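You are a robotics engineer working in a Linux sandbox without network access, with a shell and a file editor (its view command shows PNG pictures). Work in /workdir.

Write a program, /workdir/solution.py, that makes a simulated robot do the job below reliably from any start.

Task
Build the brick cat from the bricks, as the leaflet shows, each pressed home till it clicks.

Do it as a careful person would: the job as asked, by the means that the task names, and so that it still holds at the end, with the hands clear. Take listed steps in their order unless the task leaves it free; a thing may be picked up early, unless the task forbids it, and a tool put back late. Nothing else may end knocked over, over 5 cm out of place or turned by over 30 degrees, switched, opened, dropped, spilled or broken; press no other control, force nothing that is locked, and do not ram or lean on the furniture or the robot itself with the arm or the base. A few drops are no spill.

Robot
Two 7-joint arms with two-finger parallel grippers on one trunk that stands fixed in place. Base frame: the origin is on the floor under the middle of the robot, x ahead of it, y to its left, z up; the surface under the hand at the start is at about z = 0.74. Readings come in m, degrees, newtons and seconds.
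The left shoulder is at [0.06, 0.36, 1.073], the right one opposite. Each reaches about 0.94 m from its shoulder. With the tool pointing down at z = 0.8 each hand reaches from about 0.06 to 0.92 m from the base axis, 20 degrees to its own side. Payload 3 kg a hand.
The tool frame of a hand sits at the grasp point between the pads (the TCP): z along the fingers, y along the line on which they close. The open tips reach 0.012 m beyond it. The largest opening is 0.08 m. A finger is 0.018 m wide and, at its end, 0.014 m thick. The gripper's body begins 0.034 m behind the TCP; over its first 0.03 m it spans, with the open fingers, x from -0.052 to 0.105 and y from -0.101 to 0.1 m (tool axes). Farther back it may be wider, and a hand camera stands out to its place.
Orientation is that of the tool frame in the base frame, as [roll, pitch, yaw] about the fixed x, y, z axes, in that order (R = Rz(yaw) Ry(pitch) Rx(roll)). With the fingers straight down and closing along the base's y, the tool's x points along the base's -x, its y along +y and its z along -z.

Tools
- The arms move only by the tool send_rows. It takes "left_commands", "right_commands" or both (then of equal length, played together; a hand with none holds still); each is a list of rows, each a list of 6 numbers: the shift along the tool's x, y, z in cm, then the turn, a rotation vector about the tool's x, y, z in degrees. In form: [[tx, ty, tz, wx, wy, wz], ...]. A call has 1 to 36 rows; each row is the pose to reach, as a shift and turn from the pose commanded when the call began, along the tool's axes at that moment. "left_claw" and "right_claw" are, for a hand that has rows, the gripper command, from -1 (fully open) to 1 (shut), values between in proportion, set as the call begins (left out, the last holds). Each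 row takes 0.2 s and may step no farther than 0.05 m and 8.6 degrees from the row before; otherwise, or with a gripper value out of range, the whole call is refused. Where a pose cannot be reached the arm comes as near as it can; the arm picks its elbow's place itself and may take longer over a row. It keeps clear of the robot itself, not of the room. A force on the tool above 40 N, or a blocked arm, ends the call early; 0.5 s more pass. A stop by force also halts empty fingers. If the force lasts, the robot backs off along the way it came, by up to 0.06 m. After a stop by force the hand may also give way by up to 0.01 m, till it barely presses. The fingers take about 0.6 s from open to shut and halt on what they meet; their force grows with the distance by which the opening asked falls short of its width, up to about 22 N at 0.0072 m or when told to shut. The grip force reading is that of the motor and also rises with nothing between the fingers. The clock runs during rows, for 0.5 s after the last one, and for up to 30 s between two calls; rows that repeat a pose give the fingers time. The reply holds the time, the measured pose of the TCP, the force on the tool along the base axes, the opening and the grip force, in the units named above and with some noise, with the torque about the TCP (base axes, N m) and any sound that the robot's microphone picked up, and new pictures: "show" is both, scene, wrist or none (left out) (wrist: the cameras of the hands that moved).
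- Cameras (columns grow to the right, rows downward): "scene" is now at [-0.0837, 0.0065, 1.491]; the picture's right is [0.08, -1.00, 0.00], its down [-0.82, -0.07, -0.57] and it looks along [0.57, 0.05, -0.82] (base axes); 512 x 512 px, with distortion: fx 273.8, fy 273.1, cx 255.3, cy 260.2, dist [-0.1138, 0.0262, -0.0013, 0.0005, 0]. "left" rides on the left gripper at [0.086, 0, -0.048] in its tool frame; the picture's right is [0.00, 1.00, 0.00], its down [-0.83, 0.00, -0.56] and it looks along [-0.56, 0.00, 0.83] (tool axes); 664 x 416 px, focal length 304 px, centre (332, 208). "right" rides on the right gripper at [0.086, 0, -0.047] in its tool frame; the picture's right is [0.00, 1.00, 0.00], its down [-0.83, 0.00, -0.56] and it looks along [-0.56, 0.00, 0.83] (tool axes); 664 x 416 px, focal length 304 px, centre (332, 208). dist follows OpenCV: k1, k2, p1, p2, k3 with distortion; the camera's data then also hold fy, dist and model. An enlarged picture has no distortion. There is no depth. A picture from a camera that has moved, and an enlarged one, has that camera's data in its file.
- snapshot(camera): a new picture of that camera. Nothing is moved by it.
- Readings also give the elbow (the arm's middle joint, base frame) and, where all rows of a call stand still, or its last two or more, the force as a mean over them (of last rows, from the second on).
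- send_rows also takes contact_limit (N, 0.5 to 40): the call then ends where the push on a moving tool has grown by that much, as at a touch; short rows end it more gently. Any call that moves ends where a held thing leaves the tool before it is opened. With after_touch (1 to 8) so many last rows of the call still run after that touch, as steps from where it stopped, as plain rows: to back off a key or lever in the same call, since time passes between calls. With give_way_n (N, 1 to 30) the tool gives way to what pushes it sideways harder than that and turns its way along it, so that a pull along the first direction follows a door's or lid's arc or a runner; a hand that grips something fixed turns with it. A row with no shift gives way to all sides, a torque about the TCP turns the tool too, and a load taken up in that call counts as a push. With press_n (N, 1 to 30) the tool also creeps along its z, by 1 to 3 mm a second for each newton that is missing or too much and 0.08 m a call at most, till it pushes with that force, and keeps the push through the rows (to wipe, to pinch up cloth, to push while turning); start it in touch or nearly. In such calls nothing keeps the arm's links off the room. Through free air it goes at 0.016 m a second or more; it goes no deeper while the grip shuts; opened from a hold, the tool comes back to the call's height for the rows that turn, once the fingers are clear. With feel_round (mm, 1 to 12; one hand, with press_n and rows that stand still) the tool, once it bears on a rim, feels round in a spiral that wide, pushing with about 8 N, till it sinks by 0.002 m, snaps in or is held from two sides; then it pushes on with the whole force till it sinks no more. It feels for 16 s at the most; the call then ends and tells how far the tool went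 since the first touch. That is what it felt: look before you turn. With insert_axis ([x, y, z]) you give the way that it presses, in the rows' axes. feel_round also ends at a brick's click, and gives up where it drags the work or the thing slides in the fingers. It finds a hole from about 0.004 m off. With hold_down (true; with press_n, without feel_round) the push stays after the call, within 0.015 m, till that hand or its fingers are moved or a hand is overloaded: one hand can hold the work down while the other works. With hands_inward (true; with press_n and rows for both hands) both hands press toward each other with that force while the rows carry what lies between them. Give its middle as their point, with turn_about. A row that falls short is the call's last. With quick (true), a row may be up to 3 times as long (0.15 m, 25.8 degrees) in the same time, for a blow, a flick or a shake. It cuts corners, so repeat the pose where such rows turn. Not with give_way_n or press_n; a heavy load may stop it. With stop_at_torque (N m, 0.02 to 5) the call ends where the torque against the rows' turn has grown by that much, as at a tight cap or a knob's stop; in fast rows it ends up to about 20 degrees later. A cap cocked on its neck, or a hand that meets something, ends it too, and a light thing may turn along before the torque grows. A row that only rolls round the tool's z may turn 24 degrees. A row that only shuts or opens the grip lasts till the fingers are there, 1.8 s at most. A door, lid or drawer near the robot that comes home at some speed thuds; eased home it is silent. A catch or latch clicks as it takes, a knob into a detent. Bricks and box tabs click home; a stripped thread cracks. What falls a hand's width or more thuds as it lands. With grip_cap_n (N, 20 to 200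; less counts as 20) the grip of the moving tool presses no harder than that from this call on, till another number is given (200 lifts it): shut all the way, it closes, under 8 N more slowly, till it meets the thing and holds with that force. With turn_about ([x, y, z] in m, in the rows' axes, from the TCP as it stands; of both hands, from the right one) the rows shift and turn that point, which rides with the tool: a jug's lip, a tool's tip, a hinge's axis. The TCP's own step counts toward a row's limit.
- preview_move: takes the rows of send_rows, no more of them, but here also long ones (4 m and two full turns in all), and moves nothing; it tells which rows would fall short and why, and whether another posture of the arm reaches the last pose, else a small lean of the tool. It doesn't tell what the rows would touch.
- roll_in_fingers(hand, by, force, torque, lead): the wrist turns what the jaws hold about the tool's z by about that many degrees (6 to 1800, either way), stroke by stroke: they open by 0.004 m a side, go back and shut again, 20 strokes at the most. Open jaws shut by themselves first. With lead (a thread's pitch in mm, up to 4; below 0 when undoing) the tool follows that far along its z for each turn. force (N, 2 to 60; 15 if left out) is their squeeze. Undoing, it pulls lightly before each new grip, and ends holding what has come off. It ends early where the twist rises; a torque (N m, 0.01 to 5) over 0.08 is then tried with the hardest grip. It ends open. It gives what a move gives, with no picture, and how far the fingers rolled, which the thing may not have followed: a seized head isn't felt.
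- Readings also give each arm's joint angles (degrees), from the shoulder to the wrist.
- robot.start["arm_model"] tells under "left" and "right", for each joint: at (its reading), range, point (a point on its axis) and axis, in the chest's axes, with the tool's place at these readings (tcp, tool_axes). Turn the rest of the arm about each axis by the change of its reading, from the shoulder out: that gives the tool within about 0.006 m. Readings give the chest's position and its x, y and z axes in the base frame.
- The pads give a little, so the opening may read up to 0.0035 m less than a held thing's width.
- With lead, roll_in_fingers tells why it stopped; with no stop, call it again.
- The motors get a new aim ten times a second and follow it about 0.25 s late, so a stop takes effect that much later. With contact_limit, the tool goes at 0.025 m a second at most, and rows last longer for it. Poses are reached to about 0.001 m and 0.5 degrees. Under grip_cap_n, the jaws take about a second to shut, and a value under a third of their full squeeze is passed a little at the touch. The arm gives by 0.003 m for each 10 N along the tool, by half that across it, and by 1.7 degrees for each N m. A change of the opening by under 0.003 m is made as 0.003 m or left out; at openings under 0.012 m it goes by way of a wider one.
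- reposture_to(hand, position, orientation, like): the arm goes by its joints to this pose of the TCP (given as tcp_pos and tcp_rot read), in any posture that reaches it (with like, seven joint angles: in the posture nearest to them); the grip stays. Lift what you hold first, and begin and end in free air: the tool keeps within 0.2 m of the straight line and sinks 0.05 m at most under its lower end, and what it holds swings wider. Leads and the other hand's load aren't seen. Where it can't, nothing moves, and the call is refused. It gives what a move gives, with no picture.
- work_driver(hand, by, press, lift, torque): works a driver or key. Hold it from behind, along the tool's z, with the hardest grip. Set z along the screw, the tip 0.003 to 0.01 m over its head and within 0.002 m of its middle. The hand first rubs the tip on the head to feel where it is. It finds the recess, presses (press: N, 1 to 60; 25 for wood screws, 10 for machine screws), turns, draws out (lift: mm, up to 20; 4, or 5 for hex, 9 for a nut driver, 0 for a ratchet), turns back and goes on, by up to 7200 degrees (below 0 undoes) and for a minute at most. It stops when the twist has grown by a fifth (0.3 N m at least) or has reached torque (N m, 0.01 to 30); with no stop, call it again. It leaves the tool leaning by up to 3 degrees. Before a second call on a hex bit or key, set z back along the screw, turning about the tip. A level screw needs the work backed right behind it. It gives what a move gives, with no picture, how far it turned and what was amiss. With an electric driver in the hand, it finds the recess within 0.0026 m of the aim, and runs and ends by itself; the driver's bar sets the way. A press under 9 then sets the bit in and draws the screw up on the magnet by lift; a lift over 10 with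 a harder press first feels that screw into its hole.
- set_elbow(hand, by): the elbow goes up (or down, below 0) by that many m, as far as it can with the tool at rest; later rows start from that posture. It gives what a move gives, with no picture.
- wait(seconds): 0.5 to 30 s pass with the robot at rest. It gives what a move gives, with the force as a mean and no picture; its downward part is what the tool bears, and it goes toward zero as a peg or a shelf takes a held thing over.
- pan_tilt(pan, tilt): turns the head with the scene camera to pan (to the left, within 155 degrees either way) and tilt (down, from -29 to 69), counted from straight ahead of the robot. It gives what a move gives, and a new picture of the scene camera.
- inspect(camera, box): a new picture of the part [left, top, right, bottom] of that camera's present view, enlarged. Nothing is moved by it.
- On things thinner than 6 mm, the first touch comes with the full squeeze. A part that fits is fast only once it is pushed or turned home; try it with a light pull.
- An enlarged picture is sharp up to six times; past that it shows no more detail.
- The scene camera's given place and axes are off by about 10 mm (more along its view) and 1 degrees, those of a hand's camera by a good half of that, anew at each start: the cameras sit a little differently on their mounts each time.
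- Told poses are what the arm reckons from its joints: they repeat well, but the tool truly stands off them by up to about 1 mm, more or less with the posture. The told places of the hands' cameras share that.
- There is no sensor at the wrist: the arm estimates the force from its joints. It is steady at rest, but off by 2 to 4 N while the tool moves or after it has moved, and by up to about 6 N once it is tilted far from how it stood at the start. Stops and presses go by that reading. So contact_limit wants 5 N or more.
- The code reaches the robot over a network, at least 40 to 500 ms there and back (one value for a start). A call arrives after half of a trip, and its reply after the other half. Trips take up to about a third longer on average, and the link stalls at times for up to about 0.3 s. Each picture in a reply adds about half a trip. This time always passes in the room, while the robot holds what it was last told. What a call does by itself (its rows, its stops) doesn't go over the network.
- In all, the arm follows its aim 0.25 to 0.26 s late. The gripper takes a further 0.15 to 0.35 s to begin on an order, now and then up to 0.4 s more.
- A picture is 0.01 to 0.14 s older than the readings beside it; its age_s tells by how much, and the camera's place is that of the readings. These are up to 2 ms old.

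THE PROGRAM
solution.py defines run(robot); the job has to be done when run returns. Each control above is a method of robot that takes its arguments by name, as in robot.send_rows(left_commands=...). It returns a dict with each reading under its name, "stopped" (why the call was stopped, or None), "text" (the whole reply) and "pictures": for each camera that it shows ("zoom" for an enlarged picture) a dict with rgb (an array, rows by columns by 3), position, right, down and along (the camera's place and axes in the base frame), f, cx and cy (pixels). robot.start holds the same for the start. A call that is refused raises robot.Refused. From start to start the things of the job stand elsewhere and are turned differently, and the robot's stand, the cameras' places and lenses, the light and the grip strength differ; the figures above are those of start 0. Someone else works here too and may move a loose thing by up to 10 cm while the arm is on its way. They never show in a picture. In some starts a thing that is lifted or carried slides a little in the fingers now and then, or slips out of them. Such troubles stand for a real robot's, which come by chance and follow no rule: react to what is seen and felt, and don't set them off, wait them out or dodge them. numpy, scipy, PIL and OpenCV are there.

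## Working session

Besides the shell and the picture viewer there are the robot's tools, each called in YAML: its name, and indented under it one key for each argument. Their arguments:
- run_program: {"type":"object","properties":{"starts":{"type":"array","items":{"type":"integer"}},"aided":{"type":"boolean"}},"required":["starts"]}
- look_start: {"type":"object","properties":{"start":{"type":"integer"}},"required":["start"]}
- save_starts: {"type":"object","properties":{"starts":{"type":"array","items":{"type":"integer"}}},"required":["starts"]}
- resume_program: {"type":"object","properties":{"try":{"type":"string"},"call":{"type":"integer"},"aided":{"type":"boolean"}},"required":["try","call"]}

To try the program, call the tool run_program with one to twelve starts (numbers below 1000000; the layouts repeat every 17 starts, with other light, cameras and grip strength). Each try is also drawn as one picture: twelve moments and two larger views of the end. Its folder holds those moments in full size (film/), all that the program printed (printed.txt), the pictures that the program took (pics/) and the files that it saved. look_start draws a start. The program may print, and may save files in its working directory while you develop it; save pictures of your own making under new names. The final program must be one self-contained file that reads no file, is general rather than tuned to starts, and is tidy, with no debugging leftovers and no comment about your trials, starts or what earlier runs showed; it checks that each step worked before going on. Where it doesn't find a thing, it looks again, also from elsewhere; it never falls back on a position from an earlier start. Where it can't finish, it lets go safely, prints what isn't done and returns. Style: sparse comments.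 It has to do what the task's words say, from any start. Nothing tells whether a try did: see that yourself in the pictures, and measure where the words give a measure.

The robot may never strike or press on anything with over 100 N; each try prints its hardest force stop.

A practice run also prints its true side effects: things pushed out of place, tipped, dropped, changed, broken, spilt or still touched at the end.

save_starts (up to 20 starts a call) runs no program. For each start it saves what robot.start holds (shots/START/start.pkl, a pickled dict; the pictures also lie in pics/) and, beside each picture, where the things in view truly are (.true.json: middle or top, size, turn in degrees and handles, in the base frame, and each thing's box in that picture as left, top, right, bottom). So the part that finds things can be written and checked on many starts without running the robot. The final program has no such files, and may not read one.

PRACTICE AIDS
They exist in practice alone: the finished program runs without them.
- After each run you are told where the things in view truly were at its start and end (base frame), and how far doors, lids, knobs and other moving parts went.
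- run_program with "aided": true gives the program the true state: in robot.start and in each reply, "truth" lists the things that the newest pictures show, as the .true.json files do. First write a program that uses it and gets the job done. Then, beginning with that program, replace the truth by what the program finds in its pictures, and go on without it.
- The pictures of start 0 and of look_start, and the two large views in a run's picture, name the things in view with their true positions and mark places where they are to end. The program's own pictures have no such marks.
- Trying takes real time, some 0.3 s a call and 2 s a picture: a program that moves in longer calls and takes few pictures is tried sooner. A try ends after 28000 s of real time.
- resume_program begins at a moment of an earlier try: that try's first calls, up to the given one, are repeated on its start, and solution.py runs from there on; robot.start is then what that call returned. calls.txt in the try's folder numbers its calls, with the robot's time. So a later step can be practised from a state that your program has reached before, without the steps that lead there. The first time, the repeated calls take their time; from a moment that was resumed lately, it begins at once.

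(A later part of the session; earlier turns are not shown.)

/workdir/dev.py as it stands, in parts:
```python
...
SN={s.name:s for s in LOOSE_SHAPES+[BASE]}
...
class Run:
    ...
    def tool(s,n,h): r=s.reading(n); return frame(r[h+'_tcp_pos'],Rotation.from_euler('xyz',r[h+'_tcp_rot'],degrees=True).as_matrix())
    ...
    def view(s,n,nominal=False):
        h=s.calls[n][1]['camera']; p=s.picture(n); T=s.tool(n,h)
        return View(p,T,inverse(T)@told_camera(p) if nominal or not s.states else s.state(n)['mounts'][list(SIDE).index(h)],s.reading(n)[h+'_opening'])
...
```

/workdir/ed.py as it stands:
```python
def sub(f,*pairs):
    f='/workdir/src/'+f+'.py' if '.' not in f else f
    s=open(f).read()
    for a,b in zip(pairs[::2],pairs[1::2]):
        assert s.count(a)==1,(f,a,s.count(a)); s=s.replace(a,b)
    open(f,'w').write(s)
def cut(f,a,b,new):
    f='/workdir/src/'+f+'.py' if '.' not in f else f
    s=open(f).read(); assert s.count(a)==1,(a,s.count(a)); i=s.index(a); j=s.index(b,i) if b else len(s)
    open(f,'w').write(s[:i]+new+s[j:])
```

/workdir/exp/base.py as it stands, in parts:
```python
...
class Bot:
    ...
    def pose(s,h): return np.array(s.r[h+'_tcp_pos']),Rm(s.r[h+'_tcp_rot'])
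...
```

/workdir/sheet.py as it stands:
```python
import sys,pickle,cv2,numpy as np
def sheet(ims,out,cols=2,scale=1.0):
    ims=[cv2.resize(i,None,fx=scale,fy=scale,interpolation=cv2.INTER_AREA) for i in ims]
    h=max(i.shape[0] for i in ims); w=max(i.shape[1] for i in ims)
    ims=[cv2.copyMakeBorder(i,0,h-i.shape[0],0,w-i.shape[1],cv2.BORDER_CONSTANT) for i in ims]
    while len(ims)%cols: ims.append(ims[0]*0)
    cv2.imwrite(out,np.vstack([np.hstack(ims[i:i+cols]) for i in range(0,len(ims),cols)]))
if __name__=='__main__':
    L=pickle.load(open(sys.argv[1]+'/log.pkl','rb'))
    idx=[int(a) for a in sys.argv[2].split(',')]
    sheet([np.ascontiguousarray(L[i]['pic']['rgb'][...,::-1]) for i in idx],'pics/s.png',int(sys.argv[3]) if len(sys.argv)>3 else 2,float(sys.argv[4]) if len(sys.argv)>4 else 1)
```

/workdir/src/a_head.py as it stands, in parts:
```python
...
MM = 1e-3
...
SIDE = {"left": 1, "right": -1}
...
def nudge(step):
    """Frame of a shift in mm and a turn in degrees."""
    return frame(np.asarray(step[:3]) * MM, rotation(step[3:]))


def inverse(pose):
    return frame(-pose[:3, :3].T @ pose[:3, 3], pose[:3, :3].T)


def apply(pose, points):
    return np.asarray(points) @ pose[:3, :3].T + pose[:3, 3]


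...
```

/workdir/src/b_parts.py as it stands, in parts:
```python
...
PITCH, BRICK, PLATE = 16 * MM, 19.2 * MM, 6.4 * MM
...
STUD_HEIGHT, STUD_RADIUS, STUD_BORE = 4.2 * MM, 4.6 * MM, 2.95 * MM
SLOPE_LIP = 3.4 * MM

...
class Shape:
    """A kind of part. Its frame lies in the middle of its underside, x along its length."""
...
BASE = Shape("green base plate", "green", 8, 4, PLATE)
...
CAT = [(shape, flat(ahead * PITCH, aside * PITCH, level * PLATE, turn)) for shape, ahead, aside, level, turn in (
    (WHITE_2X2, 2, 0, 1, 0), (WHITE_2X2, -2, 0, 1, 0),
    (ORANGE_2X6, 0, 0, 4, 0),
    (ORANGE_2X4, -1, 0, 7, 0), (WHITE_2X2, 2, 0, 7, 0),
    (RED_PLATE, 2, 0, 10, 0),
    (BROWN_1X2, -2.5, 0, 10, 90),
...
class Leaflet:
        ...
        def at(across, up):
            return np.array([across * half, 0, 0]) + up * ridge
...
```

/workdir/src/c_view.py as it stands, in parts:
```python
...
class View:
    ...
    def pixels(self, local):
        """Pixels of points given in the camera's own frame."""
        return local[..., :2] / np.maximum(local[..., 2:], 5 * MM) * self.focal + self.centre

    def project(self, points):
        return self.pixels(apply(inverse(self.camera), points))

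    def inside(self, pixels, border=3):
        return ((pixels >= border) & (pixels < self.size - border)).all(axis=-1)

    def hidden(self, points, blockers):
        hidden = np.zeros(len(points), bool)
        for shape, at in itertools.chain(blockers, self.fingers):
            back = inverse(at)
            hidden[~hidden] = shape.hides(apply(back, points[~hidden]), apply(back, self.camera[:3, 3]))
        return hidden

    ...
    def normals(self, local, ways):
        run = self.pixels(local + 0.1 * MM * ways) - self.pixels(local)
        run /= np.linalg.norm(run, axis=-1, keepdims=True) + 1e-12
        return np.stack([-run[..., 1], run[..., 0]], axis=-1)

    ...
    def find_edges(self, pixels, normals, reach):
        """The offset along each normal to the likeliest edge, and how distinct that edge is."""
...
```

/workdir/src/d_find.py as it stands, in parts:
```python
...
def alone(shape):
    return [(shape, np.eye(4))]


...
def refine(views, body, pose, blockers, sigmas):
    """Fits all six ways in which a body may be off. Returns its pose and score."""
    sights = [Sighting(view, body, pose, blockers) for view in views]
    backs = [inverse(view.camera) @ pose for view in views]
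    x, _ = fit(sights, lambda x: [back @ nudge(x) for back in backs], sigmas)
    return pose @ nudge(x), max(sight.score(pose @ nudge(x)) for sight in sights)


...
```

View /workdir/pics/a.png

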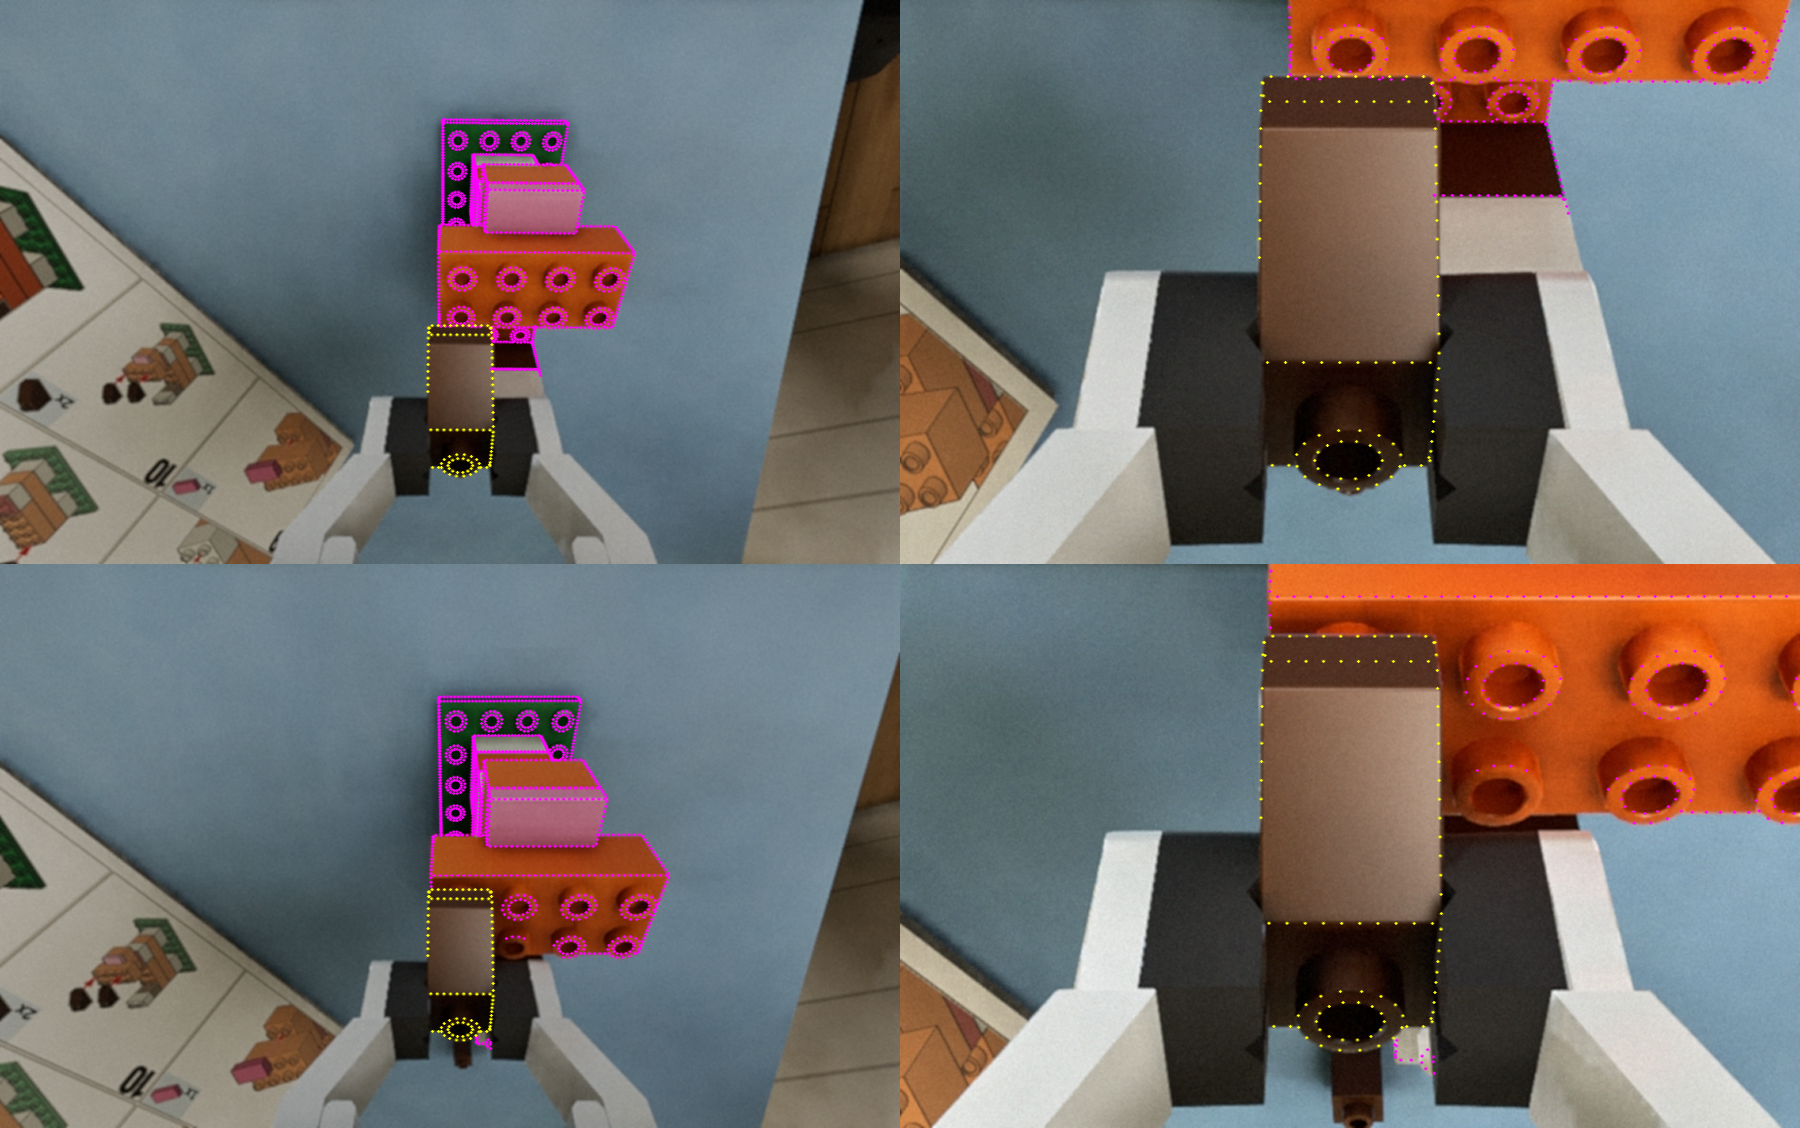

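```bash
cd /workdir; cat > t6.py <<'E'
from dev import *
R=Run('013_start5'); r=R.calls[358][2]; print(list(r)); print(r['text']); print(r.get('heard'))
st=R.states[351]
import itertools
vs=[R.view(352),R.view(353)]
for lip in (3.4,5.6,6.0,6.4,6.8):
    globals()['SLOPE_LIP']=lip*MM; import dev; dev.SLOPE_LIP=lip*MM
    s=Shape('s','brown',2,1,BRICK,sloped=True)
    for a in (343,352):
        vs=[R.view(a),R.view(a+1)]
        P,sc=refine(vs,alone(s),vs[0].tool@st['held'][0][1],(),(2,)*6); print(lip,(inverse(vs[0].tool)@P)[:3,3]/MM,round(sc,3))
E
python t6.py; cat fake.py
```

```text
['stopped', 'text', 'time_s', 'left_tcp_pos', 'left_tcp_rot', 'left_wrist_force', 'left_mean force', 'left_torque', 'left_opening', 'left_grip_force', 'left_joint angles', 'left_elbow', 'right_tcp_pos', 'right_tcp_rot', 'right_wrist_force', 'right_mean force', 'right_torque', 'right_opening', 'right_grip_force', 'right_joint angles', 'right_elbow', "left joints allow a turn about the tool's z of", 'the left tool went since the first touch', 'chest position', 'chest axes', 'head pan, tilt', 'heard', 'stops so far', 'stopped in row 6 (left hand)', 'pictures']
time_s: 596.1
left_tcp_pos: [0.7238, -0.0677, 0.8671]
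left_tcp_rot: [-177.3, 3.8, -108.2]
left_wrist_force: [-0.1, 1.1, 2.3]
left_mean force: [0.62, 0.71, 15.78]
left_torque: [-0.11, 0.16, 0.14]
left_opening: 0.0147
left_grip_force: 38.3
left_joint angles: [39.3, 59.7, -10.1, 56.4, 4.9, 62.8, 103.8]
left_elbow: [0.3121, 0.172, 1.162]
right_tcp_pos: [0.4608, -0.3602, 0.9804]
right_tcp_rot: [-179.8, -0.1, -179.9]
right_wrist_force: [1.8, -0.3, -0.7]
right_mean force: [1.12, -0.16, -0.05]
right_torque: [0.02, 0.23, 0.07]
right_opening: 0.038
right_grip_force: 0.2
right_joint angles: [-37.3, -22.2, 38.3, 151.9, 18.3, 47.4, -13.8]
right_elbow: [0.0439, -0.283, 1.3899]
left joints allow a turn about the tool's z of: [330.0, -20.0]
the left tool went since the first touch: [-0.0001, -0.0012, 0.0009]
chest position: [-0.0001, 0.0, 1.073]
chest axes: [[1.0, 0.0, 0.0], [0.0, 1.0, 0.0], [0.0, 0.0, 1.0]]
head pan, tilt: [5.7, 53.0]
heard: click, pop
stops so far: 1, the hardest at 40 N
stopped in row 6 (left hand): it sank and bears again, or is held from two sides; the commanded pose is now the measured one
click, pop
3.4 [ 5.19 -0.24 20.22] 0.643
3.4 [ 5.95 -0.16 19.76] 0.639
5.6 [ 5.16 -0.24 20.24] 0.664
5.6 [ 5.09 -0.16 20.28] 0.666
6.0 [ 5.17 -0.25 20.25] 0.718
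6.0 [ 5.1  -0.16 20.29] 0.673
6.4 [ 5.18 -0.24 20.27] 0.774
6.4 [ 5.05 -0.15 20.35] 0.729
6.8 [ 5.07 -0.24 20.29] 0.761
6.8 [ 5.01 -0.16 20.33] 0.773
"""Rough offline stand-in for the robot: kinematic, painter's rendering. usage: python fake.py LAYOUT [seed] [opts] ; runs ./solution.py"""
import sys,json,time,os
exec(open(os.environ.get('SOL','/workdir/solution.py')).read())
cv2.setNumThreads(1)
SH={'green base plate':BASE,'white two-by-two brick':WHITE_2X2,'white one-by-two brick':WHITE_1X2,'orange two-by-six brick':ORANGE_2X6,'orange two-by-four brick':ORANGE_2X4,'orange two-by-three brick':ORANGE_2X3,'red two-by-two building plate':RED_PLATE,'brown one-by-two brick':BROWN_1X2,'brown one-by-two sloped brick':BROWN_SLOPE,'pink one-by-two building tile':PINK_TILE}
COL=dict(green=(25,120,45),white=(225,222,210),orange=(225,110,25),red=(170,20,18),brown=(75,38,18),pink=(235,150,175))
NOM=frame((.086,0,-.048),Rotation.from_euler('zyx',[90,-34.22,0],degrees=True).as_matrix())
def layout(s):
    T={}
    for c in ('scene','left','right'):
        for t in json.load(open(f'/workdir/shots/{s%17}/pics/000_{c}.true.json'))['things']: T[t['name'],tuple(t['centre'])]=t
    lf=json.load(open('/workdir/leaflets.json')).get(str(s%17),[1.0,0,-90])
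    return [Piece(SH[t['name']],flat(*t['centre'][:2],.74,t['yaw'])) for t in T.values() if t['name'] in SH], flat(lf[0],lf[1],.74,lf[2])@flat(0,-.09,0)
class Fake:
    class Refused(Exception): pass
    def __init__(s,lay,seed=0,slide=0,drop=0,move=0):
        s.rng=np.random.default_rng(seed); s.pieces,s.leaflet=layout(lay); s.base=s.pieces[0]; s.cat={}; s.t=0; s.n=0; s.pics=0; s.ev=[]
        s.slide,s.drop,s.moves=slide,drop,move
        s.tool={h:frame((.55,.25*k,1.03),tool_axes(0)) for h,k in SIDE.items()}; s.op={h:.08 for h in SIDE}; s.held={h:None for h in SIDE}; s.F=0
        s.mount={h:NOM@nudge(np.r_[s.rng.normal(0,[3,3,7]),s.rng.normal(0,.3,3)]) for h in SIDE}; s.start=s.reply()
    def note(s,*a): s.ev.append(f'[{s.n}] '+' '.join(map(str,a)))
    def reply(s,stopped=None,text=''):
        r={'stopped':stopped,'text':text,'time_s':s.t,'chest position':[0,0,1.073],'pictures':{}}
        for h in SIDE:
            r[h+'_tcp_pos']=list(s.tool[h][:3,3].round(4)); r[h+'_tcp_rot']=list(Rotation.from_matrix(s.tool[h][:3,:3]).as_euler('xyz',degrees=True).round(1)); r[h+'_opening']=s.op[h]; r[h+'_wrist_force']=[0,0,0.]
        return r
    def render(s,h,f,cx,cy):
        C=s.tool[h]@s.mount[h]; B=inverse(C); eye=C[:3,3]; im=np.zeros((832,1328,3),np.uint8); im[:]=(95,125,155); L=np.array([.3,.5,.8])
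        def poly(P,c):
            q=apply(B,P)
            if (q[:,2]>.01).all(): cv2.fillConvexPoly(im,cv2.convexHull(np.rint(np.clip((q[:,:2]/q[:,2:]*f+(cx,cy))*2-.5,-2e4,2e4)*16).astype(np.int32)),[float(x) for x in c],cv2.LINE_8,4)
        def solid(so,P,c):
            for pl in so.planes:
                pts=apply(P,so.corners[np.abs(so.corners@pl[:3]+pl[3])<1e-6]); n=P[:3,:3]@pl[:3]
                if n@(eye-pts[0])>0: poly(pts,np.array(c)*(.62+.38*n@L))
        at=lambda a,u:apply(s.leaflet,[a*.21,u*.0965,u*.265])
        for a0,a1,u0,u1,c in [(a,a+.25,u,u+.25,(210,205,195)) for a in np.arange(-1,1,.25) for u in np.arange(0,1,.25)]+[(a-.004,a+.004,.03,.89,(40,40,40)) for a in (-.48,0,.48)]+[(-.96,.96,u-.003,u+.003,(40,40,40)) for u in (.317,.61,.895)]: poly(np.array([at(a0,u0),at(a1,u0),at(a1,u1),at(a0,u1)]),c)
        an=np.arange(24)*np.pi/12; ring=np.c_[np.cos(an),np.sin(an),0*an]
        for p in sorted(s.pieces,key=lambda p:(round(p.place[2],2),-norm(p.place-eye))):
            c=np.array(COL[p.shape.colour]); solid(p.shape.solid,p.pose,c)
            for st in sorted(p.shape.studs,key=lambda st:-norm(apply(p.pose,[*st,0])-eye)):
                top=apply(p.pose,np.r_[st,p.shape.top]+STUD_RADIUS*ring)
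                poly(np.vstack([top,apply(p.pose,np.r_[st,p.shape.height]+STUD_RADIUS*ring)]),c*.6); poly(top,np.minimum(c*1.1+10,255)); poly(apply(p.pose,np.r_[st,p.shape.top]+STUD_BORE*ring),c*.45)
        for so in finger_solids(s.op[h]+.001): solid(so,s.tool[h],(50,50,52))
        im=cv2.GaussianBlur(cv2.resize(im,(664,416),interpolation=cv2.INTER_AREA),(0,0),.6)+s.rng.normal(0,2,(416,664,3)); T=s.tool[h]@NOM; s.pics+=1
        return dict(rgb=np.clip(im,0,255).astype(np.uint8),position=T[:3,3],right=T[:3,0],down=T[:3,1],along=T[:3,2],f=f,cx=cx,cy=cy)
    def snapshot(s,camera): s.n+=1; return dict(text='',pictures={camera:s.render(camera,303.9,332,208)})
    def inspect(s,camera,box):
        s.n+=1; assert 0<=box[0]<box[2]<=664 and 0<=box[1]<box[3]<=416,box
        k=664/(box[2]-box[0]); return dict(text='',pictures={'zoom':s.render(camera,303.9*k,(332-box[0])*k,(208-box[1])*k)})
    def wait(s,seconds): s.n+=1; s.t+=seconds; return s.reply()
    def put(s,p,P):
        p.pose=P
        if p is s.base or p in s.cat:
            if p in s.cat: s.base.pose=P@inverse(s.cat[p])
            for q,at in s.cat.items(): q.pose=s.base.pose@at
    def gap(s,h,T):
        g=s.held[h]; own=[g[0]] if g else []
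        if g and (g[0] is s.base or g[0] in s.cat): own=[s.base,*s.cat]
        R=Room(.74,[(p.shape,p.pose) for p in s.pieces if p not in own]+[(LEAFLET,s.leaflet)]); pts=R.near(T,.2)
        d=[so.distance(pts).min(initial=1) for so in finger_solids(s.op[h])]+[min(so.distance(pts).min(initial=1) for so in HAND)]+[min(apply(T,so.corners)[:,2].min() for so in finger_solids(s.op[h])+HAND)-.74]
        if g: P=T@g[1]; d+=[apply(P,g[0].shape.solid.corners)[:,2].min()-.74+.0002,g[0].shape.solid.distance(R.near(P,.12)).min(initial=1)]
        return min(d),int(np.argmin(d))
    def free(s,p,around,far):
        for _ in range(99):
            a=s.rng.uniform(0,7); P=flat(*(around[:2]+s.rng.uniform(.3,1)*far*np.array([np.cos(a),np.sin(a)])),.74,yaw_of(p.pose)+s.rng.normal(0,20))
            if Room(.74,[(q.shape,q.pose) for q in s.pieces if q is not p and not(p is s.base and q in s.cat)]+[(LEAFLET,s.leaflet)]).gap(p.shape,P)>.004 and .54<P[0,3]<.88 and -.33<P[1,3]<.42 and s.base.shape.hull.distance(apply(inverse(s.base.pose),P[:3,3]))>(-1 if p is s.base else .01): return P
            far*=1.02
        return flat(*p.place[:2],.74,yaw_of(p.pose))
    def send_rows(s,contact_limit=None,press_n=None,feel_round=None,insert_axis=None,grip_cap_n=None,**kw):
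        s.n+=1; h='left' if 'left_commands' in kw else 'right'; rows=np.array(kw[h+'_commands']); T0=s.tool[h]; s.t+=.5+.2*len(rows); assert len(rows)<=36
        d=np.diff(np.vstack([np.zeros(6),rows]),axis=0)
        P=[T0]+[T0@frame(r[:3]/100,rotation(r[3:])) for r in rows]
        if np.linalg.norm(d[:,:3],axis=1).max()>5 or max(norm(turn_of(inverse(a)@b)) for a,b in itertools.pairwise(P))>8.6: raise s.Refused('step')
        if h+'_claw' in kw:
            op=(1-kw[h+'_claw'])*.04; g=s.held[h]
            if g and op>s.op[h]+.001:
                s.held[h]=None; p=g[0]
                if p not in s.cat:
                    if p.place[2]>.745: s.note('LET FALL',p.shape.name,p.place); s.put(p,s.free(p,p.place,.05))
                    else: s.put(p,flat(*p.place[:2],.74,yaw_of(p.pose)))
            if not s.held[h]:
                for p in s.pieces if op<s.op[h] else ():
                    q=apply(inverse(T0)@p.pose,np.vstack([p.shape.skin,p.shape.inner])); q=q[(abs(q[:,0])<.009)&(q[:,2]<TIP)&(abs(q[:,1])<s.op[h]/2+.001)]
                    if len(q) and np.ptp(q[:,1])>op:
                        H=inverse(T0)@p.pose; k=np.abs(H[1,:2]).argmax(); ax=H[:3,k]*np.sign(H[1,k]); c=np.cross(ax,[0,1,0]); H[:3,:3]=rotation(np.degrees(c/max(norm(c),1e-9)*np.arcsin(norm(c))))@H[:3,:3]
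                        H[1,3]=0; s.held[h]=(p,H); op=p.shape.size[k]-.001; s.put(p,T0@H); break
                s.op[h]=op
        if press_n:
            g=s.held[h]
            if not g: return s.reply()
            p=g[0]
            for sh,at in CAT[:len(s.cat)+2]:
                for G in turns_of(sh,s.base.pose@at) if sh is p.shape else ():
                    e=inverse(G)@p.pose
                    if norm(e[:2,3])<(.003 if feel_round else .0008) and norm(turn_of(e))<3 and e[2,3]<.012:
                        s.note('click',sh.name,np.round(e[:3,3]*1e3,2),np.round(turn_of(e),2)); s.tool[h]=G@inverse(g[1]); p.pose=G; s.cat[p]=inverse(s.base.pose)@G; return s.reply('sank' if feel_round else None,'heard: click')
            s.note('no click'); return s.reply()
        P[-1]=P[-1]@nudge(np.r_[s.rng.normal(0,.2,3),s.rng.normal(0,.05,3)])
        sh=np.array([.06,.36*SIDE[h],1.073]); q=apply(inverse(P[-1]),sh)
        if np.hypot(norm(q[:2])-.088,q[2]+.207)>.715: s.note('OUT OF REACH',P[-1][:3,3])
        for a,b in itertools.pairwise(P):
            n=int(norm((b-a)[:3,3])/(.0004 if contact_limit else .006))+1; rv=turn_of(inverse(a)@b); last=s.gap(h,s.tool[h])[0]
            for i in range(1,n+1):
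                T=frame(a[:3,3]+(b-a)[:3,3]*i/n,a[:3,:3]@rotation(rv*i/n)); gp,k=s.gap(h,T) if T[2,3]<1.0 else (1,0)
                if gp<-.0004 and gp<last-1e-4 and not(s.held[h] and s.held[h][0] in s.cat):
                    if not contact_limit or k==4 or k<4: s.note('HIT',h,k,T[:3,3].round(3),contact_limit)
                    return s.reply('force')
                s.tool[h]=T; g=s.held[h]
                if g: s.put(g[0],T@g[1])
            if g and g[0].place[2]>.748 and g[0] not in s.cat and norm((b-a)[:3,3])>.005:
                if s.rng.random()<s.drop: s.note('drop',g[0].shape.name); s.held[h]=None; s.op[h]=0; s.put(g[0],s.free(g[0],g[0].place,.04))
                elif s.rng.random()<s.slide: x=s.rng.normal(0,1,3)*(2,0,5); s.note('slide',x.round(1)); s.held[h]=(g[0],nudge([x[0],0,s.rng.uniform(0,2),0,x[2],0])@g[1]); s.put(g[0],T@s.held[h][1])
            if not g and s.moves and b[2,3]<a[2,3]-.005:
                for p in s.pieces[1:]:
                    if p not in s.cat and norm(p.place[:2]-T[:2,3])<.03 and .79<T[2,3]<.85 and s.rng.random()<s.moves: s.put(p,s.free(p,p.place,.1)); s.note('moved',p.shape.name,p.place)
        return s.reply()
if __name__=='__main__':
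    opts=dict((k,float(v)) for k,v in (a.split('=') for a in sys.argv[2:])); seed=int(opts.pop('seed',0))
    for lay in map(int,sys.argv[1].split(',')):
        r=Fake(lay,seed+lay,**opts); b0=r.base.pose.copy(); t=time.time(); os.makedirs(f'/tmp/fake{lay}',exist_ok=True); os.chdir(f'/tmp/fake{lay}')
        if 'LOG' in globals(): LOG.clear()
        run(r); open('events.txt','w').write('\n'.join(r.ev)+'\n')
        print(f'== {lay}: built {len(r.cat)} calls {r.n} pics {r.pics} sim {r.t:.0f}s real {time.time()-t:.0f}s base moved {norm(r.base.place-b0[:3,3])*1e3:.0f}',[e for e in r.ev if not any(w in e for w in ('] click','slide','moved'))][:6],flush=True)
```

```bash
cd /workdir; python - <<'E'
from ed import *
sub('b_parts','SLOPE_LIP = 3.4 * MM','SLOPE_LIP = 6.4 * MM')
E
cat > t6.py <<'E'
import dev
from dev import *
def make(s,par):
    dev.PLAY,dev.STUD_HEIGHT,dev.STUD_RADIUS,dev.STUD_BORE,dh=np.array(par)*MM
    L,W=np.round(s.size[:2]/PITCH).astype(int)
    t=Shape(s.name,s.colour,L,W,s.height+dh,len(s.studs)>0,s.sloped); return t
P0=np.array([.2,4.2,4.6,2.95,0])
def joint(views,body,pose,blockers):
    par=P0.copy()
    def pts(par): return np.vstack([apply(at,make(s,par).points) for s,at in body])
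    base=pts(P0); D=np.stack([(pts(P0+.001*u)-base)/.001 for u in np.eye(5)])
    ways=np.vstack([s.ways@at[:3,:3].T for s,at in body]); x=np.zeros(11); S=[]
    for v in views:
        w=apply(pose,base); m=v.inside(v.project(w)); m[m]=~v.hidden(w[m],[(s,pose@at) for s,at in body]+blockers); S.append(m)
    sig=np.array([3,3,3,2,2,2,1,1,1,1,.5 if len(body)==1 else .01])
    for reach in (.6,.4,.3,.3,.2,.2,.2):
        N=np.diag(sig**-2.); b=-x/sig**2
        for v,m in zip(views,S):
            def loc(x): return apply(inverse(v.camera)@pose@nudge(x[:6]),base[m]+np.tensordot(x[6:],D[:,m],1))
            l=loc(x); px=v.pixels(l); nr=v.normals(l,ways[m]@(inverse(v.camera)@pose)[:3,:3].T); sc=v.focal*MM/np.median(l[:,2]); wi=max(reach*sc,.8)
            o,w=v.find_edges(px,nr,wi); w=w*v.inside(px)/(1+(o/wi)**2)**2/(1+(.1*sc)**2)
            J=np.stack([((v.pixels(loc(x+.01*u))-px)*nr).sum(1)/.01 for u in np.eye(11)],1); N+=J.T@(J*w[:,None]); b+=J.T@(o*w)
        x+=np.linalg.solve(N,b)
    return x,np.sqrt(np.diag(np.linalg.inv(N)))
for name in ('013_start5','013_start17'):
    R=Run(name)
    for n,st in R.states.items():
        if 'home' not in st: continue
        i=list(SIDE).index(st['arm']); vs=[R.view(n+1),R.view(n+2)]; s=SN[st['held'][i][0]]; T=vs[0].tool
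        pk=[v['held'][i][1] for k,v in R.states.items() if k<n and 'home' not in v and v['held'][i]][-1]
        x,e=joint(vs,alone(s),T@st['held'][i][1],[]); H=st['held'][i][1]@nudge(x[:6])
        y,f=joint(vs,alone(BASE)+CAT[:st['done']],st['base'],[(s,T@H)])
        print(f'{s.name:20s}',P0+x[6:],e[6:],'dz',round((H-pk)[2,3]*1e3,2),'| cat',(P0+y[6:])[:4],'dz',round(y[2],2))
E
python t6.py
```

```text
white 2x2 brick      [ 0.25  4.06  4.61  2.91 -0.15] [0.06 0.05 0.04 0.04 0.11] dz -0.83 | cat [0.34 4.29 4.62 2.89] dz 0.8
white 2x2 brick      [ 0.23  3.97  4.63  2.82 -0.05] [0.05 0.04 0.03 0.03 0.09] dz -1.47 | cat [0.31 4.2  4.63 2.8 ] dz 0.71
orange 2x6 brick     [ 0.33  3.99  4.62  2.87 -0.09] [0.04 0.03 0.02 0.02 0.1 ] dz -0.21 | cat [0.34 4.   4.62 2.93] dz 0.72
orange 2x4 brick     [ 0.3   4.06  4.61  2.86 -0.07] [0.04 0.04 0.03 0.03 0.09] dz -0.69 | cat [0.31 4.03 4.62 2.95] dz 0.77
white 2x2 brick      [0.25 3.97 4.64 2.83 0.01] [0.04 0.04 0.03 0.03 0.09] dz -1.24 | cat [0.16 3.8  4.68 2.89] dz 0.06
red 2x2 plate        [ 0.31  4.14  4.59  3.04 -0.09] [0.04 0.04 0.03 0.03 0.06] dz -0.93 | cat [0.14 4.26 4.64 2.82] dz 0.56
brown 1x2 brick      [ 0.26  4.13  4.68  2.88 -0.21] [0.06 0.04 0.05 0.04 0.08] dz -1.01 | cat [0.29 4.14 4.62 2.92] dz 0.87
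orange 2x3 brick     [0.38 4.01 4.63 2.83 0.06] [0.03 0.03 0.02 0.02 0.07] dz -0.99 | cat [0.26 4.14 4.64 2.72] dz 0.86
white 1x2 brick      [ 0.33  3.87  4.61  2.86 -0.3 ] [0.08 0.07 0.05 0.04 0.29] dz -2.41 | cat [0.25 3.15 4.49 3.04] dz 1.11
orange 2x4 brick     [ 0.31  4.14  4.6   2.88 -0.13] [0.04 0.03 0.03 0.02 0.06] dz -1.0 | cat [0.38 4.2  4.68 2.81] dz 1.55
pink tile            [ 0.14  4.2   4.6   2.95 -0.08] [0.36 1.   1.   1.   0.11] dz 2.19 | cat [0.26 3.88 4.6  2.83] dz 0.6
brown sloped brick   [ 0.38  4.18  4.57  2.82 -0.78] [0.09 0.1  0.07 0.06 0.24] dz -2.02 | cat [0.25 4.28 4.65 2.81] dz 0.73
brown sloped brick   [ 0.47  4.09  4.51  2.81 -0.84] [0.09 0.1  0.07 0.07 0.25] dz -2.58 | cat [0.11 3.46 4.65 2.63] dz 0.09
white 2x2 brick      [ 0.27  4.06  4.61  2.84 -0.15] [0.04 0.03 0.03 0.03 0.08] dz -0.27 | cat [0.27 4.26 4.62 2.9 ] dz 0.65
white 2x2 brick      [ 0.3   4.03  4.59  2.84 -0.19] [0.04 0.03 0.03 0.03 0.07] dz -0.71 | cat [0.27 4.25 4.63 2.94] dz 0.29
```

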